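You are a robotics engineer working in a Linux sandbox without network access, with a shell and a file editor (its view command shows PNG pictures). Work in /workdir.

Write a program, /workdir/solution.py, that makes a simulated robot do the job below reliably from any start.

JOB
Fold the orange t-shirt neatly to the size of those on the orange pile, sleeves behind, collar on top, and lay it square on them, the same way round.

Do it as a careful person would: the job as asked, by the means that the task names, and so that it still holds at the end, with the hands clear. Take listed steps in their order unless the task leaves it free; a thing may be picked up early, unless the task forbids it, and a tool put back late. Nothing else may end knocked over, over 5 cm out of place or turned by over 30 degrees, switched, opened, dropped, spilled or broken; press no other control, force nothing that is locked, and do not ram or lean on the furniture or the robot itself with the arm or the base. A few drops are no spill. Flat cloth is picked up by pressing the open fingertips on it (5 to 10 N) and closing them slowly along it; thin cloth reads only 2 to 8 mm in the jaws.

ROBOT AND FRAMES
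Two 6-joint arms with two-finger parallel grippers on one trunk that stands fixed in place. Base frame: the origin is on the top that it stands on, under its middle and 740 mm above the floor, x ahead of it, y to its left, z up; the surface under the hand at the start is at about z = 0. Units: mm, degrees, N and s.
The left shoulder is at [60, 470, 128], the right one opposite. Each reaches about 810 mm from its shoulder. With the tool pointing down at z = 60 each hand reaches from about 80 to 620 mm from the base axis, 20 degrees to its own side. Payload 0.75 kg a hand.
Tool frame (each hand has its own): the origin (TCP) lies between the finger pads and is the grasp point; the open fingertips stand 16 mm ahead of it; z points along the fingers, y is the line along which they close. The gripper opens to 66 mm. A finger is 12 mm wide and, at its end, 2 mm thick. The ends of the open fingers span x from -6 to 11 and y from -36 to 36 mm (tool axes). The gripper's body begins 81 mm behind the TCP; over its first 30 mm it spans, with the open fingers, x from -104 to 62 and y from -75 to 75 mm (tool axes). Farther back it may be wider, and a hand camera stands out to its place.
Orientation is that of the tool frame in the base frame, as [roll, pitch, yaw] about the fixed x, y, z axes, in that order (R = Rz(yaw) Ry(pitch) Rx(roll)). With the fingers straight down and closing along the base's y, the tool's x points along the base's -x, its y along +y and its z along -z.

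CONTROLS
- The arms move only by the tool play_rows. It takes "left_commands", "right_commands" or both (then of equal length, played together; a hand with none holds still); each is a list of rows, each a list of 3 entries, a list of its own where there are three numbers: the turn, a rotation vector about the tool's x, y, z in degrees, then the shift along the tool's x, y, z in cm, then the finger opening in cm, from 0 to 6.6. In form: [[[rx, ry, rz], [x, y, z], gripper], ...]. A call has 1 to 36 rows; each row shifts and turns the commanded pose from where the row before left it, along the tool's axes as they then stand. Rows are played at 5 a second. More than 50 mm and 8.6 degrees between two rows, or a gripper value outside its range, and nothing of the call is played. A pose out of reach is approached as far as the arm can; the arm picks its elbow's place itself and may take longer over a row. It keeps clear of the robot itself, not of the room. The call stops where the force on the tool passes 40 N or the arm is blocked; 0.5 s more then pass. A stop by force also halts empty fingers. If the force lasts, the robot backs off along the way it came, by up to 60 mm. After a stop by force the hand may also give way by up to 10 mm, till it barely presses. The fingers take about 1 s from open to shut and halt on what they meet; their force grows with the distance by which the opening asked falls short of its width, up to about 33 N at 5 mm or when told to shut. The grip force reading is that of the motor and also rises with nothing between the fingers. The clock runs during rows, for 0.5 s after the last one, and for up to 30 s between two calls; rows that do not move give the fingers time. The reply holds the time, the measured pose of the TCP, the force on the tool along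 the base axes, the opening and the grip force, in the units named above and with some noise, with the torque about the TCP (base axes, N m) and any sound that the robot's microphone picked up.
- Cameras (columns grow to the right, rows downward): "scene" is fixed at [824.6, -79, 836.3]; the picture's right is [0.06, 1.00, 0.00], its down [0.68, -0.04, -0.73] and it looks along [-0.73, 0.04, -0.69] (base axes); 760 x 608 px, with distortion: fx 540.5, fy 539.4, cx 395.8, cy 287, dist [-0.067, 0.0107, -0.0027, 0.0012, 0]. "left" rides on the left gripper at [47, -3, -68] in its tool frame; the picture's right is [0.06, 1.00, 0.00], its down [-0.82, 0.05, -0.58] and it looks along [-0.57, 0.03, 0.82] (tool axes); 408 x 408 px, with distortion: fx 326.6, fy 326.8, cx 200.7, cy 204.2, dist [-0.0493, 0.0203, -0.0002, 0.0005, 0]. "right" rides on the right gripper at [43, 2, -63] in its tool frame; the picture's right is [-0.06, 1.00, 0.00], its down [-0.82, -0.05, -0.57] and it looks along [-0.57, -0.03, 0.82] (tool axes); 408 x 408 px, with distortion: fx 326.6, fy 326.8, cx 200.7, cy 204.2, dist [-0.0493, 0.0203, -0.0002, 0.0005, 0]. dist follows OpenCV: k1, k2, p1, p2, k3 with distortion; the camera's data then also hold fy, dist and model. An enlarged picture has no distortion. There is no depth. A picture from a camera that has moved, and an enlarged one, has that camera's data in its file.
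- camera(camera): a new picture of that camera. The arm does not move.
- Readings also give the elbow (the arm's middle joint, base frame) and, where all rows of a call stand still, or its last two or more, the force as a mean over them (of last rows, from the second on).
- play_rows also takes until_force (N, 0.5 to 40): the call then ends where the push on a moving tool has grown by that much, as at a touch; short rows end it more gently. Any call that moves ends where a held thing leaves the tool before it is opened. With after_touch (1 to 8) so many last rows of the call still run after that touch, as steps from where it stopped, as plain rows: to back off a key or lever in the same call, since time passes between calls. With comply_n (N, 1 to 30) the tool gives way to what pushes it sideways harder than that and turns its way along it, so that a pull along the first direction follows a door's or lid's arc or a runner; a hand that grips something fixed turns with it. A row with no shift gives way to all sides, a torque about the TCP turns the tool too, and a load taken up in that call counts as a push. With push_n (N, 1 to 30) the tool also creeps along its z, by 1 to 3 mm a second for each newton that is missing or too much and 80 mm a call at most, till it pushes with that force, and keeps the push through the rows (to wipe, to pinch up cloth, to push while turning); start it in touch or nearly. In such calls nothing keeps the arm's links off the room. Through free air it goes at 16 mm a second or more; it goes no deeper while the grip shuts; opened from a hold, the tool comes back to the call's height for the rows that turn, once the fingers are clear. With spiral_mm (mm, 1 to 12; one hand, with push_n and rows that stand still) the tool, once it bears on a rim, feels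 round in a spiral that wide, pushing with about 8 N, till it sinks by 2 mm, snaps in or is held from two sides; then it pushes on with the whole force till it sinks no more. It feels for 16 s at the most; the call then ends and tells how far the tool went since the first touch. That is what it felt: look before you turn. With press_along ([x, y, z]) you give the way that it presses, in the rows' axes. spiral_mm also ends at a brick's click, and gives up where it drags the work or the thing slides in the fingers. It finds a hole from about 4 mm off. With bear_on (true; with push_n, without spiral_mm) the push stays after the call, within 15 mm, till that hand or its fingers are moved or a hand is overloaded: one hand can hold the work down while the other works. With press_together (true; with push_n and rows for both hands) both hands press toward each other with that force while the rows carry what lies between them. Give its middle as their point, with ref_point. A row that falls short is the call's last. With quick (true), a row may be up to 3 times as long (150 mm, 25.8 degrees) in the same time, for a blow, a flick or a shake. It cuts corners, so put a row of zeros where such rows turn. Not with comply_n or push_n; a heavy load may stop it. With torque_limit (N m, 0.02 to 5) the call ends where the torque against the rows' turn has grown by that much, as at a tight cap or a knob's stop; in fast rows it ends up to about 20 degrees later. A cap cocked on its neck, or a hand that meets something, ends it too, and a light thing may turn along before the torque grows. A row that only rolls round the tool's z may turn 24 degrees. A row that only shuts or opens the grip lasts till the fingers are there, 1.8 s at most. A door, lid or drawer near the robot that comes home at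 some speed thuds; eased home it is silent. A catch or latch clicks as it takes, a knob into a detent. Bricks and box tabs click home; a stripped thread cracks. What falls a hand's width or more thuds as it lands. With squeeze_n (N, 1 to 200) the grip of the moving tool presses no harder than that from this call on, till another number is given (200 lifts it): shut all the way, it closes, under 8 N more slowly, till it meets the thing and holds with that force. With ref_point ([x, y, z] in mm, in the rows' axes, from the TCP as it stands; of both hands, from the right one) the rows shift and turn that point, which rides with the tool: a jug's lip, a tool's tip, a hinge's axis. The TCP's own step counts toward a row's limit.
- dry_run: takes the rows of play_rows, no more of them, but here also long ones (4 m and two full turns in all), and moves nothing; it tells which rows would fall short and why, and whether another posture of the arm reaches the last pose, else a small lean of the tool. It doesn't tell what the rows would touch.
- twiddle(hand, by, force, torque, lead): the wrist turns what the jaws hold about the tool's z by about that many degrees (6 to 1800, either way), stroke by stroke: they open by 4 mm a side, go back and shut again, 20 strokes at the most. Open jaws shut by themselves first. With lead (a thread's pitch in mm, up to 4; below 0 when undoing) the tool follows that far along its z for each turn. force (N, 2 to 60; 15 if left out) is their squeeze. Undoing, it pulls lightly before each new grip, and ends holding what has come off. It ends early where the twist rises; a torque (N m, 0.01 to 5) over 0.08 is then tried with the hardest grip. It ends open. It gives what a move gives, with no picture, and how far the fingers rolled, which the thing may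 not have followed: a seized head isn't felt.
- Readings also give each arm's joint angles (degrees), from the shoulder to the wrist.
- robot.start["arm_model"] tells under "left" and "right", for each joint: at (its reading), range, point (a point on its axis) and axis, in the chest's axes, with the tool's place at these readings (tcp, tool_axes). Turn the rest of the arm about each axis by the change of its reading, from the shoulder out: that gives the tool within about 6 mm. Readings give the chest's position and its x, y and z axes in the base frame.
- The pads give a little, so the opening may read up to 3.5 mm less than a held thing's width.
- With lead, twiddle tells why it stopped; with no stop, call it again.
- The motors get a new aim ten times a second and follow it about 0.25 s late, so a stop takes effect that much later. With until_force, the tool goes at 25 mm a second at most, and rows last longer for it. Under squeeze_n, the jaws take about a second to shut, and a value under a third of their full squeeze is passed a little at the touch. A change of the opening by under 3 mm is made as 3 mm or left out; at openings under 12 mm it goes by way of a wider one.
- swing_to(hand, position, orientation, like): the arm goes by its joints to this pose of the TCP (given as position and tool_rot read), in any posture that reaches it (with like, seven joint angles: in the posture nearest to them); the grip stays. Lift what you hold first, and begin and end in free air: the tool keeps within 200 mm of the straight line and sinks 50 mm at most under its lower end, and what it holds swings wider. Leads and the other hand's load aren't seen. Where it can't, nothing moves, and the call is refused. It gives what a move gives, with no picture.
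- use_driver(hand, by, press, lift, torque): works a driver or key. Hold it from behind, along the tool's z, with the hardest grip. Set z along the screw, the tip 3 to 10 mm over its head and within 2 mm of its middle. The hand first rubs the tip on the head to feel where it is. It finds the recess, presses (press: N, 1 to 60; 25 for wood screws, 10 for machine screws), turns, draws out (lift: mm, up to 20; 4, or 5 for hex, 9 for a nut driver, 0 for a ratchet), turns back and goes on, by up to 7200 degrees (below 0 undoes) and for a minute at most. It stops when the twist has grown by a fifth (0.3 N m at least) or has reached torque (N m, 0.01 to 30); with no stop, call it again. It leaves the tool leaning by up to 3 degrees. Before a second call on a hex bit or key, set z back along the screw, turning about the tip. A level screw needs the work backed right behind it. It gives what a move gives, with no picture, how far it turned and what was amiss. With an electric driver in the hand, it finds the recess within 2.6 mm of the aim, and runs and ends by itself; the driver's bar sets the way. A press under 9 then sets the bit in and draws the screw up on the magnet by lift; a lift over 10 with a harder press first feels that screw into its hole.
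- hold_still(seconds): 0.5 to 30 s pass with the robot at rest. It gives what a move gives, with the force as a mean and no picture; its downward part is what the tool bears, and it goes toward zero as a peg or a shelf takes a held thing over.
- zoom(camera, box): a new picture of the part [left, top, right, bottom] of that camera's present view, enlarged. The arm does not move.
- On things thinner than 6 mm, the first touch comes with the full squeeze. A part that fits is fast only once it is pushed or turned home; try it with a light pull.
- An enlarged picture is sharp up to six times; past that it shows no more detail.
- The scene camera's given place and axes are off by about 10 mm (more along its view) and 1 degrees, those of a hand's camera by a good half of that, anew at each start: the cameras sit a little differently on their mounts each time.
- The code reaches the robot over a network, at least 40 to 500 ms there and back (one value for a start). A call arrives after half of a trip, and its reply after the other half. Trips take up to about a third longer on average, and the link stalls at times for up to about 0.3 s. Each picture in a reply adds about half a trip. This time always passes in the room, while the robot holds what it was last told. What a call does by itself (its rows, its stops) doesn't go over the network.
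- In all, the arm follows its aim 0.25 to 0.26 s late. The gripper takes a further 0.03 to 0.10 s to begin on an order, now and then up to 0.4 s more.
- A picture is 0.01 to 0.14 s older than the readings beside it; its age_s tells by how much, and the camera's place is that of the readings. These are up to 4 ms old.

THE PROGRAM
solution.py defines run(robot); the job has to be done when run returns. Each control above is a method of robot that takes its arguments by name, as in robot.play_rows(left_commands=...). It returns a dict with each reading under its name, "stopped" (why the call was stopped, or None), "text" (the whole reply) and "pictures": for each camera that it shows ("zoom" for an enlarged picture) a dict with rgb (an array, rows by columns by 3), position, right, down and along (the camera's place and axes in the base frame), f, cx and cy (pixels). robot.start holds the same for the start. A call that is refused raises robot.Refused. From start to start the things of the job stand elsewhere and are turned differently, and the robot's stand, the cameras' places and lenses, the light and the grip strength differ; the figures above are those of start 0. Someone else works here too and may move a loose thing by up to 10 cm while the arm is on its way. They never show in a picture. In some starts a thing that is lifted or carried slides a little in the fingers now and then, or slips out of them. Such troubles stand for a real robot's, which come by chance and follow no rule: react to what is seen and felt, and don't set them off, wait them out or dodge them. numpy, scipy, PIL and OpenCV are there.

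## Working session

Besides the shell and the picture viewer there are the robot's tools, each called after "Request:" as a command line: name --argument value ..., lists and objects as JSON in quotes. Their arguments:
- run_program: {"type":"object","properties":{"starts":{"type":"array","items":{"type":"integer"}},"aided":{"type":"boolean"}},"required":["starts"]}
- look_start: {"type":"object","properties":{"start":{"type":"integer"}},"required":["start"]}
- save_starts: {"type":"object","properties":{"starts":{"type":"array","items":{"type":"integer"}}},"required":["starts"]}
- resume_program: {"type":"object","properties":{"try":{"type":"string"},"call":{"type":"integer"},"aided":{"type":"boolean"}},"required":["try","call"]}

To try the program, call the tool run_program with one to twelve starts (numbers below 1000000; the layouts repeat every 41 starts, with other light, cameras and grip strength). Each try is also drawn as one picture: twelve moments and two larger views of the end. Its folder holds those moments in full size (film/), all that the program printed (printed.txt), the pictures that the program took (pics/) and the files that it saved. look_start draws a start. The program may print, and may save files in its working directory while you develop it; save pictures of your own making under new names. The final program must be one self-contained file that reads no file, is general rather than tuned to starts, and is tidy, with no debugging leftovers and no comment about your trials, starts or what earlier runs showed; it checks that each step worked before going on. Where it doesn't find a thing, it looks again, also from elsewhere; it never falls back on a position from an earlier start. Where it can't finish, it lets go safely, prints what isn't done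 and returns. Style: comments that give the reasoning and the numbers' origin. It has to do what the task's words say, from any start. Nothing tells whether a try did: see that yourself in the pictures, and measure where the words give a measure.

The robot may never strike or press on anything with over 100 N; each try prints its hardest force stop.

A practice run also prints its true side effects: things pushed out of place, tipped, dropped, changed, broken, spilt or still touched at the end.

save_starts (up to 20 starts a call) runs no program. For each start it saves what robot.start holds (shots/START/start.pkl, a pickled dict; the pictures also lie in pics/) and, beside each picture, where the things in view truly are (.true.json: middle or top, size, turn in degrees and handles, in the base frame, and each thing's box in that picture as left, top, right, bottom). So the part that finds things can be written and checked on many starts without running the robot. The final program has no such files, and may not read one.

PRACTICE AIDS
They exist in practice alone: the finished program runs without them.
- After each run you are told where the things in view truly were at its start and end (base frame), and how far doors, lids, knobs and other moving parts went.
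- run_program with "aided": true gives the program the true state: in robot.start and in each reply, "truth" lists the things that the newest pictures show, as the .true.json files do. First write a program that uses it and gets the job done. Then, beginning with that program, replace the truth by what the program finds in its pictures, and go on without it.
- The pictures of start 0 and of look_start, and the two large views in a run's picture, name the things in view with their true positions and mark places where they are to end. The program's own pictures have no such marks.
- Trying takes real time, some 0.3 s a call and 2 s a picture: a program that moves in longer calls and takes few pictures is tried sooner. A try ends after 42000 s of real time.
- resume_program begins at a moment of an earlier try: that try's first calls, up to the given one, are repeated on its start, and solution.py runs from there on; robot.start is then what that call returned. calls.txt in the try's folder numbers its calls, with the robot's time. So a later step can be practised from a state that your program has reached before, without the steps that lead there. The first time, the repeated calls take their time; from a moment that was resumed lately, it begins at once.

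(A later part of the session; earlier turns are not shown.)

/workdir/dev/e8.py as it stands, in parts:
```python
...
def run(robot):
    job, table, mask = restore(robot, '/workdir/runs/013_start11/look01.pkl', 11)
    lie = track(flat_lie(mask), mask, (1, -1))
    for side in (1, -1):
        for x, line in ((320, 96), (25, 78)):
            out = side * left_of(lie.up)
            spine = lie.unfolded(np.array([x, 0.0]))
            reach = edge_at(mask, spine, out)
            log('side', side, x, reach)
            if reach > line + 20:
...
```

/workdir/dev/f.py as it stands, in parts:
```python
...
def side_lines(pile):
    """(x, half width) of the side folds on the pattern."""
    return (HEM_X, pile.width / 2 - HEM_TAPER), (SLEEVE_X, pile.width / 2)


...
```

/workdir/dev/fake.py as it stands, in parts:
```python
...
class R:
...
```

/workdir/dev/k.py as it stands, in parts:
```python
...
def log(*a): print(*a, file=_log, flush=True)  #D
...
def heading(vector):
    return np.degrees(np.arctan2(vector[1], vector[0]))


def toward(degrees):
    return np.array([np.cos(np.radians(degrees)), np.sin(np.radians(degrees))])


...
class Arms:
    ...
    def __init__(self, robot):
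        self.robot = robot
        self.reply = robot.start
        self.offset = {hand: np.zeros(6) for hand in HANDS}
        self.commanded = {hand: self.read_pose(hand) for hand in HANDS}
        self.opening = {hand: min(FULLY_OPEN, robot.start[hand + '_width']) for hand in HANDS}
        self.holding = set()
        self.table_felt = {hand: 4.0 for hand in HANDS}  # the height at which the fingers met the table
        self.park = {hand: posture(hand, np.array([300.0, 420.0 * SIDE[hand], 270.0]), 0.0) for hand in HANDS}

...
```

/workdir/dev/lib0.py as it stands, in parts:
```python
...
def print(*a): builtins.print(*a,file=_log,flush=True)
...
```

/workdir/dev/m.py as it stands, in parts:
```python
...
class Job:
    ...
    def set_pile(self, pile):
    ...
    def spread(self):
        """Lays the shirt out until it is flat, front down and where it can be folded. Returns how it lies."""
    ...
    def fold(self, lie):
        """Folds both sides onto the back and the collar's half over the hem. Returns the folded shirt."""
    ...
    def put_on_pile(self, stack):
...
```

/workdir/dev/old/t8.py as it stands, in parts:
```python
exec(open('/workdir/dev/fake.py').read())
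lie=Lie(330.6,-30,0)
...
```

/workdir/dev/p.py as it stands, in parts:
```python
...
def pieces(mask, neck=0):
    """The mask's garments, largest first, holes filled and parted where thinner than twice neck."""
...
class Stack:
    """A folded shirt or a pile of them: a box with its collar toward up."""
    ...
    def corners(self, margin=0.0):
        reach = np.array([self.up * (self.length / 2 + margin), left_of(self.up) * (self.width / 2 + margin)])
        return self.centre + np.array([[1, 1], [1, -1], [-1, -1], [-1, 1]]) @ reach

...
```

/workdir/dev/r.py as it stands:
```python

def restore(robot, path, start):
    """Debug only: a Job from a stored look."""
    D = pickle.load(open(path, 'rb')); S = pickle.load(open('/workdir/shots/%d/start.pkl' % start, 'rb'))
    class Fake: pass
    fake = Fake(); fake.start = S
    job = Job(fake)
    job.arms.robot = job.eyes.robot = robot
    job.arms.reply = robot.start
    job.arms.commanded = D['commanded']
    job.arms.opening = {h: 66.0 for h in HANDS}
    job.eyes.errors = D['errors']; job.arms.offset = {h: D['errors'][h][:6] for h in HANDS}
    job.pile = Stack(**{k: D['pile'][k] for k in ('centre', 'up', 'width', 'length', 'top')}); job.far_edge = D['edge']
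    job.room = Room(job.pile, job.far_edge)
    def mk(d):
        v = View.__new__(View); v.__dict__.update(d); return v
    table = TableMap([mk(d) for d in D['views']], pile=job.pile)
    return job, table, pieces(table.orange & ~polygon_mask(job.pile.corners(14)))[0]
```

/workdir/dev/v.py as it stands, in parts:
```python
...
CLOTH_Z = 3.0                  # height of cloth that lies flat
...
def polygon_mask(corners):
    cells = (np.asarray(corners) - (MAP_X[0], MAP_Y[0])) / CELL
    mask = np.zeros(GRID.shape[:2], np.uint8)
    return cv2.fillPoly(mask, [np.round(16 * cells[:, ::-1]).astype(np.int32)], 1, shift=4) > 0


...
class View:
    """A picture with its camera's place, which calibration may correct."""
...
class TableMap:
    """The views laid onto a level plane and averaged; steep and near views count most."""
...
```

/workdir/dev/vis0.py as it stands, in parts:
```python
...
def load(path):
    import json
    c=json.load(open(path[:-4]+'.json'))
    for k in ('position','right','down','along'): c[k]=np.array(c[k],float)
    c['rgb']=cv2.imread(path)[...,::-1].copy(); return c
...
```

View /tmp/a.png

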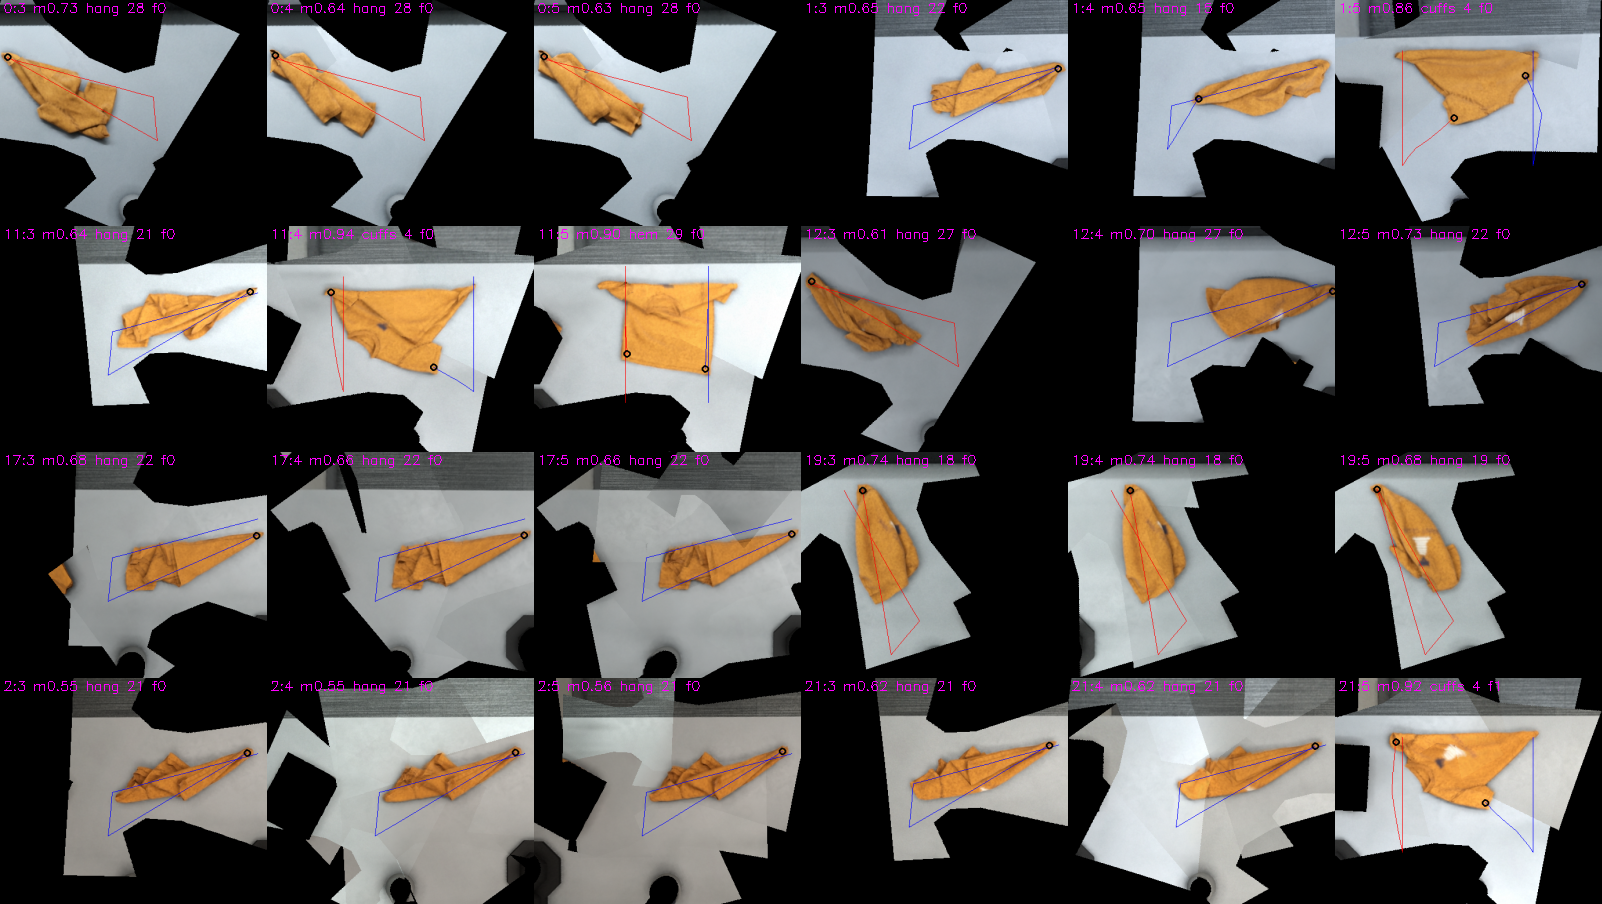

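```bash
cd /workdir/dev; python - <<'E'
s=open('r.py').read()
s=s[:s.index("    job.pile = Stack(")]+'''    job.far_edge = D['edge']; job.set_pile(Stack(**{k: D['pile'][k] for k in ('centre', 'up', 'width', 'length', 'top')}))
    job.arms.table_felt.update(D.get('felt', {})); job.released = None; job.order = -1; job.tag = 'restored'
    def mk(d):
        v = View.__new__(View); v.__dict__.update(d); return v
    job.table = TableMap([mk(d) for d in D['views']], z or D.get('z', CLOTH_Z), pile=job.pile)
    job.mask = pieces(job.table.orange & ~polygon_mask(job.pile.corners(14)))[0]
    return job
'''
s=s.replace("def restore(robot, path, start):","def restore(robot, path, start, z=None):").replace("% start, 'rb'","% (start % 41), 'rb'")
open('r.py','w').write(s)
E
./build.sh k.py v.py c.py y.py p.py s.py a.py g.py f.py z.py m.py r.py
cat > t7.py <<'E'
exec(open('/workdir/dev/fake.py').read())
D=pickle.load(open('/workdir/runs/013_start11/look01.pkl','rb'))
job=restore(R(D['commanded']),'/workdir/runs/013_start11/look01.pkl',11)
fs=iter(range(1,6))
def look(expected,z=CLOTH_Z):
    D=pickle.load(open('/workdir/runs/014_start11/look%02d.pkl'%next(fs),'rb'))
    def mk(d):
        v = View.__new__(View); v.__dict__.update(d); return v
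    job.table=TableMap([mk(d) for d in D['views']],z,pile=job.pile); job.mask=pieces(job.table.orange&~polygon_mask(job.pile.corners(14)))[0]
job.look=look; job.measure_pile=lambda:0
job.print_of=lambda e,z:(e.centre,toward(heading(e.up)+6))
job.put_on_pile(job.fold(job.spread()))
E
rm -f /tmp/log.txt; python t7.py; cut -c1-190 /tmp/log.txt | grep -v -e '^  play' -e glide -e pinched| head -60
```

```text
2037 ../solution.py
pile {'centre': array([316.5, 475.5]), 'up': array([-0.9,  0.4]), 'width': np.float64(178.9471984568383), 'length': np.float64(222.1264667003566), 'top': 42.0} edge 590.0
places 22 s [(20, array([310.,   0.]), np.float64(0.0)), (21, array([310., -20.]), np.float64(0.0)), (23, array([310.,  40.]), np.float64(0.0))]
  area 136 match 0.93 front -1 print None flaws 15 [337.1 -20.9] 361.21435219378617
  side 1 305.0 reach 198.0 line 89.47359922841915 [337.1 -20.9] 361.21435219378617
CARRY side+1slv 0.46 {'left': (array([ 420.6,  171.3,    0. , -178.8]), array([ 424.3,   -4.7,   14. , -178.8]))}
  side 1 305.0 reach 97.0 line 89.47359922841915 [327.2 -18.6] 363.17509038665617
  side 1 25.0 reach 153.0 line 69.47359922841915 [327.2 -18.6] 363.17509038665617
CARRY side+1hem 0.16 {'left': (array([ 127. ,  115.9,    0. , -176.8]), array([ 134.2,  -13.9,   14. , -176.8]))}
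  side 1 25.0 reach 78.0 line 69.47359922841915 [327.4 -17.9] 360.88921045818097
  side -1 305.0 reach 193.0 line 89.47359922841915 [327.4 -17.9] 360.88921045818097
CARRY side-1slv 0.25 {'right': (array([ 417.9, -203.1,    0. ,    0.9]), array([415.3, -37. ,  14. ,   0.9]))}
  side -1 305.0 reach 95.0 line 89.47359922841915 [325.8 -11.6] 359.14604457926555
  side -1 25.0 reach 147.0 line 69.47359922841915 [325.8 -11.6] 359.14604457926555
CARRY side-1hem 0.09 {'right': (array([ 131.3, -149.2,    0. ,   -0.9]), array([133.1, -25.2,  14. ,  -0.9]))}
  side -1 25.0 reach 81.0 line 69.47359922841915 [325.1 -13.9] 359.0853848406752
  shoulders [np.float64(224.0), np.float64(220.0)] [325.1 -13.9] 359.0853848406752
CARRY cross 0.13 {'left': (array([516.7,  50.5,   0. ,  89.1]), array([128.4,  56.7,  22. ,  89.1])), 'right': (array([510.5, -85.4,   0. ,  89.1]), array([130.3, -79.4,  22. ,  89.1]))}
  shoulders [np.float64(0.0), np.float64(0.0)] [325.1 -13.9] 359.0853848406752
  folded 186 x 228 sticks 14 square 0.86 [186.  -18.9] 179.82961544509746
  tow course [[ 205.7 -116.9  449.8]
 [ 291.7  378.7  424.1]]
CARRY tow270 0.58 {'left': (array([206.3,  94.2,  25.4, 359.8]), array([363.8, 527.1,  72. , 334.1]))}
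  scooped 5 grip local [-20.  -57.2] [-20.  -67.1] 270.0
  mid-look off 7.1 gone 388 (array([259.7, 328.4]), array([-1. ,  0.1])) [294.2 389.3] [294.2 389.3]
  rest [[258.5 228.2 437.5]
 [264.4 242.4 435.5]
 [270.3 256.6 433.5]
 [276.2 270.9 431.5]
 [282.1 285.1 429.4]
 [288.  299.3 427.4]
 [294.  313.5 425.4]
 [299.9 327.7 423.4]
 [305.8 342.  421.4]
 [311.7 356.2 419.4]
 [317.6 370.4 417.3]]
LOOK 1 final 1 t 108.00000000000004 []Traceback (most recent call last):
  File "/workdir/dev/t7.py", line 12, in <module>
    job.put_on_pile(job.fold(job.spread()))
    ~~~~~~~~~~~~~~~^^^^^^^^^^^^^^^^^^^^^^^^
  File "<string>", line 1983, in put_on_pile
TypeError: 'NoneType' object is not subscriptable
```

```bash
cd /workdir/dev; sed -i 's/return (HEM_X, pile.width \/ 2 - HEM_TAPER), (SLEEVE_X, pile.width \/ 2)/return (HEM_X, pile.width \/ 2 + 4 - HEM_TAPER), (SLEEVE_X, pile.width \/ 2 + 4)/' f.py; ./build.sh k.py v.py c.py y.py p.py s.py a.py g.py f.py z.py m.py
```

```text
2017 ../solution.py
```

Request:
run_program --starts '[1,11,17,20,9,5,8,14,0,12,27,35]' --aided true

```text
start 1: the program crashed; ended at 355 s after 169 calls; force stops 0; side effects: none; picture: runs/020_start1/film.png
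truly, at the start (base frame, mm): orange t-shirt middle [427.0, 47.0, 28.0], its own corners (two of the hem, then the upper outer ends) [[492.0, 49.0, 2.0], [438.0, 124.0, 2.0], [401.0, 140.0, 1.0], [494.0, -18.0, 1.0]], the middle of its top edge [325.0, 36.0, 2.0], 21% lying open; folded orange t-shirt middle [314.0, 391.0, 31.0], turned 84.0 degrees; folded orange t-shirt middle [316.0, 404.0, 10.0], turned 81.0 degrees
truly, at the end (base frame, mm): orange t-shirt middle [312.0, 7.0, 7.0], its own corners (two of the hem, then the upper outer ends) [[117.0, -130.0, 2.0], [122.0, 144.0, 1.0], [383.0, 174.0, 1.0], [368.0, -179.0, 1.0]], the middle of its top edge [502.0, 13.0, 3.0], 82% lying open; folded orange t-shirt middle [314.0, 391.0, 31.0], turned 84.0 degrees; folded orange t-shirt middle [316.0, 404.0, 10.0], turned 81.0 degrees
Traceback (most recent call last):
  File "solution.py", line 2013, in run
    job.run()
    ~~~~~~~^^
  File "solution.py", line 1997, in run
    return self.put_on_pile(self.fold(self.spread()))
                                      ~~~~~~~~~~~^^
  File "solution.py", line 1802, in spread
    hung = self.carry_out(carry) and carry.footprint is not None or hung
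           ~~~~~~~~~~~~~~^^^^^^^
  File "solution.py", line 1774, in carry_out
    self.look(carry.footprint if done and carry.footprint is not None else outline(self.mask), z)
    ~~~~~~~~~^^^^^^^^^^^^^^^^^^^^^^^^^^^^^^^^^^^^^^^^^^^^^^^^^^^^^^^^^^^^^^^^^^^^^^^^^^^^^^^^^^^^
  File "solution.py", line 1740, in look
    self.eyes.fill(table, lambda seen: free & (region | grown(seen.orange & off_pile, 30)), 6)
    ~~~~~~~~~~~~~~^^^^^^^^^^^^^^^^^^^^^^^^^^^^^^^^^^^^^^^^^^^^^^^^^^^^^^^^^^^^^^^^^^^^^^^^^^^^
  File "solution.py", line 635, in fill
    view = self.view_of(lifted(GRID[missing], table.z))
  File "solution.py", line 625, in view_of
    if view := self.take_from(hand, q):
               ~~~~~~~~~~~~~~^^^^^^^^^
  File "solution.py", line 605, in take_from
    if not self.arms.travel(hand, q):
           ~~~~~~~~~~~~~~~~^^^^^^^^^
  File "solution.py", line 272, in travel
    self.play([({hand: q}, opening, ROW_MM) for q in stops])
    ~~~~~~~~~^^^^^^^^^^^^^^^^^^^^^^^^^^^^^^^^^^^^^^^^^^^^^^^
  File "solution.py", line 230, in play
    self.reply = self.robot.play_rows(**rows, **({'quick': True} if quick else {}))
                 ~~~~~~~~~~~~~~~~~~~~^^^^^^^^^^^^^^^^^^^^^^^^^^^^^^^^^^^^^^^^^^^^^^
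Refused: row 12 steps farther than a row can; nothing moved

start 11: the program ran to its end; ended at 774 s after 363 calls; force stops 0; side effects: none; picture: runs/020_start11/film.png
truly, at the start (base frame, mm): orange t-shirt middle [423.0, -30.0, 28.0], its own corners (two of the hem, then the upper outer ends) [[484.0, -54.0, 2.0], [464.0, 36.0, 2.0], [437.0, 66.0, 1.0], [459.0, -116.0, 1.0]], the middle of its top edge [326.0, 0.0, 2.0], 21% lying open; folded orange t-shirt middle [316.0, 475.0, 31.0], turned 63.0 degrees; folded orange t-shirt middle [323.0, 476.0, 10.0], turned 61.0 degrees
truly, at the end (base frame, mm): orange t-shirt middle [342.0, 38.0, 10.0], its own corners (two of the hem, then the upper outer ends) [[488.0, 217.0, 15.0], [496.0, 47.0, 13.0], [271.0, -28.0, 15.0], [277.0, 49.0, 19.0]], the middle of its top edge [147.0, 4.0, 3.0], 53% lying open; folded orange t-shirt middle [316.0, 475.0, 31.0], turned 63.0 degrees; folded orange t-shirt middle [323.0, 476.0, 10.0], turned 61.0 degrees

start 17: the program ran to its end; ended at 499 s after 231 calls; force stops 0; side effects: none; picture: runs/020_start17/film.png
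truly, at the start (base frame, mm): orange t-shirt middle [365.0, -132.0, 28.0], its own corners (two of the hem, then the upper outer ends) [[416.0, -173.0, 2.0], [425.0, -82.0, 2.0], [408.0, -45.0, 1.0], [373.0, -225.0, 1.0]], the middle of its top edge [282.0, -73.0, 2.0], 20% lying open; folded orange t-shirt middle [305.0, 309.0, 31.0], turned 116.0 degrees; folded orange t-shirt middle [303.0, 320.0, 10.0], turned 113.0 degrees
truly, at the end (base frame, mm): orange t-shirt middle [279.0, -13.0, 7.0], its own corners (two of the hem, then the upper outer ends) [[69.0, -150.0, 18.0], [97.0, 133.0, 12.0], [366.0, -1.0, 15.0], [359.0, -168.0, 1.0]], the middle of its top edge [479.0, 15.0, 2.0], 77% lying open; folded orange t-shirt middle [304.0, 311.0, 31.0], turned 115.0 degrees; folded orange t-shirt middle [302.0, 321.0, 10.0], turned 113.0 degrees

start 20: the program crashed; ended at 423 s after 205 calls; force stops 0; side effects: none; picture: runs/020_start20/film.png
truly, at the start (base frame, mm): orange t-shirt middle [330.0, 115.0, 28.0], its own corners (two of the hem, then the upper outer ends) [[389.0, 86.0, 2.0], [377.0, 177.0, 2.0], [352.0, 209.0, 1.0], [358.0, 26.0, 1.0]], the middle of its top edge [236.0, 154.0, 2.0], 21% lying open; folded orange t-shirt middle [329.0, 546.0, 31.0], turned 77.0 degrees; folded orange t-shirt middle [333.0, 557.0, 10.0], turned 75.0 degrees
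truly, at the end (base frame, mm): orange t-shirt middle [390.0, 30.0, 11.0], its own corners (two of the hem, then the upper outer ends) [[451.0, -214.0, 2.0], [281.0, -84.0, 2.0], [336.0, 196.0, 5.0], [249.0, -10.0, 16.0]], the middle of its top edge [382.0, 175.0, 15.0], 49% lying open; folded orange t-shirt middle [329.0, 546.0, 31.0], turned 77.0 degrees; folded orange t-shirt middle [333.0, 557.0, 10.0], turned 75.0 degrees
Traceback (most recent call last):
  File "solution.py", line 2013, in run
    job.run()
    ~~~~~~~^^
  File "solution.py", line 1997, in run
    return self.put_on_pile(self.fold(self.spread()))
                                      ~~~~~~~~~~~^^
  File "solution.py", line 1802, in spread
    hung = self.carry_out(carry) and carry.footprint is not None or hung
           ~~~~~~~~~~~~~~^^^^^^^
  File "solution.py", line 1774, in carry_out
    self.look(carry.footprint if done and carry.footprint is not None else outline(self.mask), z)
    ~~~~~~~~~^^^^^^^^^^^^^^^^^^^^^^^^^^^^^^^^^^^^^^^^^^^^^^^^^^^^^^^^^^^^^^^^^^^^^^^^^^^^^^^^^^^^
  File "solution.py", line 1740, in look
    self.eyes.fill(table, lambda seen: free & (region | grown(seen.orange & off_pile, 30)), 6)
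    ~~~~~~~~~~~~~~^^^^^^^^^^^^^^^^^^^^^^^^^^^^^^^^^^^^^^^^^^^^^^^^^^^^^^^^^^^^^^^^^^^^^^^^^^^^
  File "solution.py", line 635, in fill
    view = self.view_of(lifted(GRID[missing], table.z))
  File "solution.py", line 625, in view_of
    if view := self.take_from(hand, q):
               ~~~~~~~~~~~~~~^^^^^^^^^
  File "solution.py", line 605, in take_from
    if not self.arms.travel(hand, q):
           ~~~~~~~~~~~~~~~~^^^^^^^^^
  File "solution.py", line 272, in travel
    self.play([({hand: q}, opening, ROW_MM) for q in stops])
    ~~~~~~~~~^^^^^^^^^^^^^^^^^^^^^^^^^^^^^^^^^^^^^^^^^^^^^^^
  File "solution.py", line 230, in play
    self.reply = self.robot.play_rows(**rows, **({'quick': True} if quick else {}))
                 ~~~~~~~~~~~~~~~~~~~~^^^^^^^^^^^^^^^^^^^^^^^^^^^^^^^^^^^^^^^^^^^^^^
Refused: row 12 steps farther than a row can; nothing moved

start 9: the program ran to its end; ended at 566 s after 287 calls; force stops 0; side effects: none; picture: runs/020_start9/film.png
truly, at the start (base frame, mm): orange t-shirt middle [376.0, 86.0, 28.0], its own corners (two of the hem, then the upper outer ends) [[441.0, 78.0, 2.0], [399.0, 160.0, 2.0], [365.0, 182.0, 1.0], [433.0, 12.0, 1.0]], the middle of its top edge [275.0, 90.0, 2.0], 21% lying open; folded orange t-shirt middle [421.0, 399.0, 31.0], turned 97.0 degrees; folded orange t-shirt middle [419.0, 404.0, 10.0], turned 94.0 degrees
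truly, at the end (base frame, mm): orange t-shirt middle [272.0, 12.0, 10.0], its own corners (two of the hem, then the upper outer ends) [[78.0, 64.0, 18.0], [87.0, 30.0, 9.0], [374.0, 108.0, 27.0], [313.0, -142.0, 1.0]], the middle of its top edge [469.0, -3.0, 2.0], 58% lying open; folded orange t-shirt middle [421.0, 399.0, 31.0], turned 97.0 degrees

start 5: the program ran to its end; ended at 929 s after 410 calls; force stops 0; side effects: none; picture: runs/020_start5/film.png
truly, at the start (base frame, mm): orange t-shirt middle [332.0, -153.0, 28.0], its own corners (two of the hem, then the upper outer ends) [[397.0, -155.0, 2.0], [348.0, -78.0, 2.0], [312.0, -59.0, 1.0], [395.0, -222.0, 1.0]], the middle of its top edge [230.0, -158.0, 2.0], 21% lying open; folded orange t-shirt middle [225.0, 249.0, 31.0], turned 93.0 degrees; folded orange t-shirt middle [224.0, 256.0, 10.0], turned 90.0 degrees
truly, at the end (base frame, mm): orange t-shirt middle [397.0, -255.0, 19.0], its own corners (two of the hem, then the upper outer ends) [[334.0, -80.0, 8.0], [369.0, -87.0, 4.0], [347.0, -201.0, 30.0], [337.0, -333.0, 9.0]], the middle of its top edge [427.0, -427.0, 29.0], 31% lying open; folded orange t-shirt middle [225.0, 249.0, 31.0], turned 93.0 degrees; folded orange t-shirt middle [224.0, 256.0, 10.0], turned 90.0 degrees
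Not done: too many tries

start 8: the program ran to its end; ended at 839 s after 333 calls; force stops 0; side effects: none; picture: runs/020_start8/film.png
truly, at the start (base frame, mm): orange t-shirt middle [238.0, -16.0, 28.0], its own corners (two of the hem, then the upper outer ends) [[301.0, -33.0, 2.0], [272.0, 54.0, 2.0], [241.0, 81.0, 1.0], [283.0, -98.0, 1.0]], the middle of its top edge [138.0, 3.0, 2.0], 20% lying open; folded orange t-shirt middle [309.0, 410.0, 31.0], turned 102.0 degrees; folded orange t-shirt middle [307.0, 412.0, 10.0], turned 99.0 degrees
truly, at the end (base frame, mm): orange t-shirt middle [308.0, 417.0, 58.0], its own corners (two of the hem, then the upper outer ends) [[228.0, 410.0, 52.0], [276.0, 415.0, 54.0], [309.0, 442.0, 61.0], [313.0, 338.0, 44.0]], the middle of its top edge [201.0, 434.0, 42.0], 27% lying open; folded orange t-shirt middle [315.0, 442.0, 31.0], turned 93.0 degrees; folded orange t-shirt middle [307.0, 415.0, 10.0], turned 98.0 degrees

start 14: the program crashed; ended at 273 s after 132 calls; force stops 0; side effects: none; picture: runs/020_start14/film.png
truly, at the start (base frame, mm): orange t-shirt middle [252.0, -60.0, 28.0], its own corners (two of the hem, then the upper outer ends) [[312.0, -86.0, 2.0], [296.0, 4.0, 2.0], [270.0, 35.0, 1.0], [284.0, -147.0, 1.0]], the middle of its top edge [157.0, -25.0, 2.0], 20% lying open; folded orange t-shirt middle [243.0, 215.0, 31.0], turned 87.0 degrees; folded orange t-shirt middle [245.0, 226.0, 10.0], turned 84.0 degrees
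truly, at the end (base frame, mm): orange t-shirt middle [213.0, -282.0, 7.0], its own corners (two of the hem, then the upper outer ends) [[257.0, -540.0, 33.0], [165.0, -295.0, 2.0], [36.0, -101.0, 13.0], [447.0, -288.0, 8.0]], the middle of its top edge [251.0, -116.0, 3.0], 64% lying open; folded orange t-shirt middle [243.0, 215.0, 31.0], turned 87.0 degrees; folded orange t-shirt middle [245.0, 226.0, 10.0], turned 84.0 degrees
Traceback (most recent call last):
  File "solution.py", line 2013, in run
    job.run()
    ~~~~~~~^^
  File "solution.py", line 1997, in run
    return self.put_on_pile(self.fold(self.spread()))
                                      ~~~~~~~~~~~^^
  File "solution.py", line 1802, in spread
    hung = self.carry_out(carry) and carry.footprint is not None or hung
           ~~~~~~~~~~~~~~^^^^^^^
  File "solution.py", line 1774, in carry_out
    self.look(carry.footprint if done and carry.footprint is not None else outline(self.mask), z)
    ~~~~~~~~~^^^^^^^^^^^^^^^^^^^^^^^^^^^^^^^^^^^^^^^^^^^^^^^^^^^^^^^^^^^^^^^^^^^^^^^^^^^^^^^^^^^^
  File "solution.py", line 1740, in look
    self.eyes.fill(table, lambda seen: free & (region | grown(seen.orange & off_pile, 30)), 6)
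    ~~~~~~~~~~~~~~^^^^^^^^^^^^^^^^^^^^^^^^^^^^^^^^^^^^^^^^^^^^^^^^^^^^^^^^^^^^^^^^^^^^^^^^^^^^
  File "solution.py", line 635, in fill
    view = self.view_of(lifted(GRID[missing], table.z))
  File "solution.py", line 625, in view_of
    if view := self.take_from(hand, q):
               ~~~~~~~~~~~~~~^^^^^^^^^
  File "solution.py", line 605, in take_from
    if not self.arms.travel(hand, q):
           ~~~~~~~~~~~~~~~~^^^^^^^^^
  File "solution.py", line 272, in travel
    self.play([({hand: q}, opening, ROW_MM) for q in stops])
    ~~~~~~~~~^^^^^^^^^^^^^^^^^^^^^^^^^^^^^^^^^^^^^^^^^^^^^^^
  File "solution.py", line 230, in play
    self.reply = self.robot.play_rows(**rows, **({'quick': True} if quick else {}))
                 ~~~~~~~~~~~~~~~~~~~~^^^^^^^^^^^^^^^^^^^^^^^^^^^^^^^^^^^^^^^^^^^^^^
Refused: row 1 steps farther than a row can; nothing moved

start 0: the program ran to its end; ended at 632 s after 310 calls; force stops 1, the hardest at 42 N; side effects: none; picture: runs/020_start0/film.png
truly, at the start (base frame, mm): orange t-shirt middle [172.0, 59.0, 28.0], its own corners (two of the hem, then the upper outer ends) [[111.0, 81.0, 2.0], [133.0, -8.0, 2.0], [161.0, -37.0, 1.0], [134.0, 144.0, 1.0]], the middle of its top edge [270.0, 31.0, 2.0], 20% lying open; folded orange t-shirt middle [106.0, -209.0, 31.0], turned -59.0 degrees; folded orange t-shirt middle [108.0, -220.0, 10.0], turned -62.0 degrees
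truly, at the end (base frame, mm): orange t-shirt middle [282.0, 76.0, 8.0], its own corners (two of the hem, then the upper outer ends) [[75.0, 94.0, 11.0], [103.0, 109.0, 18.0], [383.0, 124.0, 28.0], [325.0, -25.0, 29.0]], the middle of its top edge [475.0, 44.0, 3.0], 58% lying open; folded orange t-shirt middle [106.0, -209.0, 31.0], turned -59.0 degrees; folded orange t-shirt middle [108.0, -220.0, 10.0], turned -62.0 degrees

start 12: the program ran to its end; ended at 900 s after 413 calls; force stops 0; side effects: none; picture: runs/020_start12/film.png
truly, at the start (base frame, mm): orange t-shirt middle [110.0, 155.0, 28.0], its own corners (two of the hem, then the upper outer ends) [[46.0, 170.0, 2.0], [79.0, 84.0, 2.0], [110.0, 58.0, 1.0], [62.0, 235.0, 1.0]], the middle of its top edge [210.0, 139.0, 2.0], 21% lying open; folded orange t-shirt middle [191.0, -237.0, 31.0], turned -120.0 degrees; folded orange t-shirt middle [183.0, -239.0, 10.0], turned -123.0 degrees
truly, at the end (base frame, mm): orange t-shirt middle [313.0, 272.0, 7.0], its own corners (two of the hem, then the upper outer ends) [[372.0, 0.0, 8.0], [570.0, 257.0, 4.0], [363.0, 531.0, 8.0], [115.0, 151.0, 1.0]], the middle of its top edge [263.0, 351.0, 2.0], 77% lying open; folded orange t-shirt middle [191.0, -237.0, 31.0], turned -120.0 degrees; folded orange t-shirt middle [183.0, -239.0, 10.0], turned -123.0 degrees
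Not done: too many tries

start 27: the program ran to its end; ended at 1029 s after 400 calls; force stops 1, the hardest at 56 N; side effects: none; picture: runs/020_start27/film.png
truly, at the start (base frame, mm): orange t-shirt middle [168.0, 185.0, 28.0], its own corners (two of the hem, then the upper outer ends) [[112.0, 219.0, 2.0], [115.0, 127.0, 2.0], [137.0, 93.0, 1.0], [148.0, 276.0, 1.0]], the middle of its top edge [258.0, 138.0, 2.0], 20% lying open; folded orange t-shirt middle [215.0, -248.0, 31.0], turned -78.0 degrees; folded orange t-shirt middle [217.0, -250.0, 10.0], turned -81.0 degrees
truly, at the end (base frame, mm): orange t-shirt middle [351.0, 240.0, 7.0], its own corners (two of the hem, then the upper outer ends) [[428.0, 175.0, 3.0], [199.0, 16.0, 20.0], [519.0, 91.0, 12.0], [328.0, 485.0, 2.0]], the middle of its top edge [481.0, 339.0, 2.0], 63% lying open; folded orange t-shirt middle [215.0, -248.0, 31.0], turned -78.0 degrees; folded orange t-shirt middle [217.0, -250.0, 10.0], turned -81.0 degrees
Not done: too many tries

start 35: the program ran to its end; ended at 643 s after 291 calls; force stops 0; side effects: none; picture: runs/020_start35/film.png
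truly, at the start (base frame, mm): orange t-shirt middle [101.0, 145.0, 28.0], its own corners (two of the hem, then the upper outer ends) [[36.0, 150.0, 2.0], [82.0, 70.0, 2.0], [117.0, 50.0, 1.0], [42.0, 217.0, 1.0]], the middle of its top edge [203.0, 145.0, 2.0], 20% lying open; folded orange t-shirt middle [207.0, -169.0, 31.0], turned -59.0 degrees; folded orange t-shirt middle [210.0, -180.0, 10.0], turned -61.0 degrees
truly, at the end (base frame, mm): orange t-shirt middle [327.0, 155.0, 10.0], its own corners (two of the hem, then the upper outer ends) [[109.0, 171.0, 26.0], [174.0, 196.0, 6.0], [441.0, 189.0, 29.0], [418.0, 80.0, 16.0]], the middle of its top edge [515.0, 104.0, 2.0], 49% lying open; folded orange t-shirt middle [207.0, -169.0, 31.0], turned -59.0 degrees; folded orange t-shirt middle [210.0, -180.0, 10.0], turned -61.0 degrees
```

```bash
cd /workdir/dev
cat > brief.py <<'E'
import sys,glob,re
run=sys.argv[1]
for d in ([f'/workdir/runs/{run}_start{s}' for s in sys.argv[2:]] or sorted(glob.glob(f'/workdir/runs/{run}_*'))):
    out=[]
    for l in open(d+'/log.txt'):
        w=l.split()
        if l.startswith('LOOK'): out.append('['+w[1]+']')
        elif l.startswith('CARRY'): out.append(w[1]+'('+''.join(h[0] for h in ('left','right') if h in l)+')')
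        elif l.startswith('  area'): out.append(f'a{w[1]} m{w[3][1:]} f{w[5]}'+('' if w[7]=='None' else 'P')+' x'+w[w.index('flaws')+1])
        elif l.startswith('  side'): out.append('r%.0f'%float(w[4]))
        elif l.startswith(('BLOCKED','MISF','GIVE','order','  swap','  folded','  FINAL','  mid-look','  scooped','  NOTE')): out.append('<'+' '.join(l.split())[:60]+'>')
    print(d.split('_')[-1]+':',' '.join(out)); print()
E
python brief.py 020
```

```text
start0: <order -1> [1] a29 m.56 f0 x329 hang(r) [2] a42 m.59 f0P x188 hang(r) [3] a50 m.68 f0 x209 ends(lr) [4] a97 m.93 f1P x191 cuffs(lr) [5] a110 m.96 f1P x119 hem(lr) [6] a132 m.94 f-1 x32 hem(lr) <BLOCKED stopped in row 3 (left hand): the force on the tool > [7] a133 m.95 f-1 x30 hem(lr) [8] a132 m.93 f-1 x20 r189 side+1slv(l) [9] r104 r155 side+1hem(l) [10] r76 r197 side-1slv(l) <BLOCKED the fingers caught no cloth> [11] r161 side-1slv(l) [12] r89 r133 side-1hem(r) [13] r126 side-1hem(l) <BLOCKED left hand out of reach, approached as far as the arm> [14] r87 <MISFOLDED>

start1: <order 1> [1] a30 m.55 f0 x285 hang(r) [2] a52 m.70 f0 x190 hang(r) [3] a48 m.62 f0 x184 ends(lr) [4] a89 m.94 f0 x125 hem(lr) <BLOCKED the fingers caught no cloth> [5] a89 m.92 f0 x140 hem(lr)

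start11: <order -1> [1] a29 m.55 f0 x266 hang(r) [2] a48 m.64 f0 x187 hang(r) [3] a56 m.70 f0 x178 ends(lr) [4] a100 m.86 f0 x189 cuffs(lr) [5] a107 m.96 f0 x128 hem(lr) [6] a137 m.94 f1P x12 <swap? 112.0331292876066 None> hem(lr) [7] a126 m.92 f-1 x35 <swap? 120.70130222770347 None> hem(lr) [8] a120 m.90 f-1 x49 <swap? 115.17443081577939 None> hem(lr) [9] a126 m.92 f-1 x41 cuffs(lr) [10] a112 m.94 f1P x104 <swap? 111.86911542358489 None> hem(lr) [11] a129 m.93 f-1 x34 <swap? 117.61498905711322 None> hem(lr) [12] a132 m.92 f-1 x22 r199 side+1slv(r) [13] r70 r130 side+1hem(r) [14] r68 r200 side-1slv(l) [15] r51 r92 <MISFOLDED>

start12: <order 1> [1] a29 m.46 f0 x391 hang(r) [2] a51 m.70 f0 x183 hang(r) [3] a46 m.61 f0 x232 hang(r) [4] a61 m.74 f0 x211 hang(r) [5] a60 m.77 f0 x249 ends(lr) [6] a95 m.91 f0 x218 cuffs(lr) [7] a112 m.96 f0 x110 hem(lr) [8] a126 m.90 f1P x10 <swap? None None> <swap? None None> diag(lr) [9] a98 m.95 f1P x211 cuffs(lr) [10] a107 m.96 f0 x127 hem(lr) [11] a123 m.89 f1P x30 <swap? None 36.862600865236686> swap(lr) [12] a70 m.80 f0 x194 hem(lr) [13] a120 m.91 f-1 x66 hem(lr) [14] a122 m.93 f-1 x69 cuffs(lr) [15] a90 m.85 f0P x152 <swap? None None> cuffs(lr) [16] a66 m.73 f0 x278 ends(lr) [17] a95 m.94 f1P x211 cuffs(lr) [18] a115 m.94 f1P x102 <GIVE UP too many tries>

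start14: <order -1> [1] a30 m.47 f0 x348 hang(r) [2] a47 m.65 f0 x189 hang(r) [3] a56 m.74 f0 x160 ends(lr)

start17: <order -1> [1] a29 m.47 f0 x283 hang(r) [2] a43 m.57 f0 x193 hang(r) [3] a48 m.64 f0 x199 ends(lr) [4] a97 m.92 f0 x180 cuffs(lr) [5] a108 m.96 f0 x119 hem(lr) [6] a127 m.88 f-1 x32 hem(lr) [7] a134 m.95 f-1 x20 r224 side+1slv(l) [8] r104 r143 <MISFOLDED>

start20: <order -1> [1] a30 m.47 f0 x396 hang(l) [2] a44 m.63 f0 x190 hang(r) [3] a57 m.71 f0 x243 hang(r) [4] a50 m.68 f0 x177 hang(r) [5] a42 m.58 f0 x250 hang(r) [6] a43 m.61 f0 x182 hang(r) [7] a53 m.64 f0P x260 ends(lr)

start27: <order -1> [1] a29 m.55 f0 x277 hang(l) [2] a45 m.60 f0 x252 hang(l) [3] a50 m.65 f0 x196 ends(lr) [4] a93 m.96 f0 x216 cuffs(lr) [5] a107 m.95 f0 x124 hem(lr) [6] a124 m.89 f0P x70 <swap? None None> hem(lr) [7] a110 m.86 f0 x72 hem(lr) [8] a115 m.90 f0 x74 hem(lr) [9] a111 m.90 f0 x95 cuffs(lr) <BLOCKED stopped in row 13 (right hand): the held thing left > [10] a26 m.43 f0 x392 hang(l) [11] a30 m.55 f0 x318 hang(l) [12] a56 m.70 f0 x183 ends(lr) [13] a71 m.87 f0 x170 ends(lr) <BLOCKED stopped in row 1 (left hand): the force on the tool > [14] a72 m.88 f0 x166 ends(lr) [15] a88 m.91 f0 x235 cuffs(lr) [16] a108 m.94 f0 x121 hem(lr) [17] a131 m.93 f1P x9 <swap? None None> <swap? None None> diag(lr) [18] a93 m.97 f1P x213 <GIVE UP too many tries>

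start35: <order -1> [1] a29 m.46 f0 x462 hang(r) [2] a42 m.61 f0 x210 hang(r) [3] a47 m.64 f0 x239 hang(r) [4] a57 m.70 f0 x177 ends(lr) [5] a95 m.97 f1P x215 cuffs(lr) [6] a105 m.96 f0 x128 hem(lr) [7] a137 m.96 f1P x7 <swap? None 51.320269996883084> swap(lr) [8] a94 m.91 f0 x153 hem(lr) [9] a132 m.92 f-1 x19 r183 side+1slv(l) [10] r102 r105 side+1hem(l) [11] r59 r196 side-1slv(l) [12] r94 r146 side-1hem(l) [13] r79 <MISFOLDED>

start5: <order -1> [1] a30 m.47 f0 x338 hang(r) [2] a48 m.65 f0 x182 hang(r) [3] a56 m.67 f0 x225 ends(lr) [4] a72 m.84 f0P x194 <swap? None None> diag(lr) [5] a87 m.92 f0 x228 cuffs(lr) [6] a107 m.96 f0 x121 hem(lr) [7] a122 m.90 f-1 x51 hem(lr) <BLOCKED left hand out of reach, approached as far as the arm> [8] a121 m.90 f-1 x58 hem(lr) <BLOCKED left hand out of reach, approached as far as the arm> [9] a121 m.90 f-1 x60 hem(lr) <BLOCKED left hand out of reach, approached as far as the arm> [10] a121 m.90 f-1 x59 cuffs(lr) [11] a107 m.94 f0 x127 hem(lr) [12] a126 m.93 f-1 x40 hem(lr) [13] a125 m.91 f-1 x45 hem(lr) [14] a127 m.93 f-1 x56 hem(lr) <BLOCKED left hand out of reach, approached as far as the arm> [15] a126 m.92 f-1 x56 cuffs(lr) <BLOCKED stopped in row 6 (right hand): the held thing left t> [16] a28 m.46 f0 x300 hang(r) [17] a43 m.60 f0 x223 hang(r) [18] a45 m.63 f0 x237 <GIVE UP too many tries>

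start8: <order -1> [1] a30 m.55 f0 x274 hang(l) [2] a46 m.63 f0 x175 hang(r) [3] a65 m.75 f0 x285 ends(lr) [4] a91 m.94 f0 x224 cuffs(lr) [5] a109 m.96 f0 x119 hem(lr) [6] a139 m.94 f1P x7 <swap? None None> <swap? None 40.80378599831863> swap(lr) [7] a95 m.89 f0 x142 hem(lr) [8] a132 m.92 f-1 x17 r190 side+1slv(l) [9] r101 r141 side+1hem(l) [10] r47 r174 side-1slv(r) [11] r111 r126 side-1hem(r) [12] r63 cross(lr) [13] <folded 186 x 213 sticks 7 square 0.88 [162.3 13.4] 177.34819> [14] tow248(l) <scooped 5.3 grip local [-42.3 -50.8] [-48.6 -69.1] 247.5> [15] <mid-look off 6.4 gone 280 (array([321.2, 294.4]), array([-1.> [16] <FINAL off [ 4.8 -26. ] turn -21.3>

start9: <order 1> [1] a30 m.48 f0 x380 hang(r) [2] a42 m.59 f0 x185 hang(r) [3] a46 m.63 f0 x203 ends(lr) [4] a80 m.83 f1P x255 ends(lr) [5] a87 m.88 f1P x234 cuffs(lr) [6] a103 m.95 f0 x137 hem(lr) [7] a139 m.95 f-1 x15 r160 side+1hem(l) [8] r67 r166 side+1slv(l) [9] r97 r159 side-1hem(r) [10] r114 side-1hem(l) <BLOCKED the fingers caught no cloth> [11] r123 side-1hem(l) [12] <MISFOLDED>
```

```bash
cd /workdir/dev; python big.py 2.0 300 5 020_start0:5,6,7,8 020_start9:7 020_start11:5,6,7,8,9 020_start17:5,6,7 020_start12:8,11 020_start27:5,6,7,8,9 020_start5:6,7,12,13,14
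```

```text
(no output)
```

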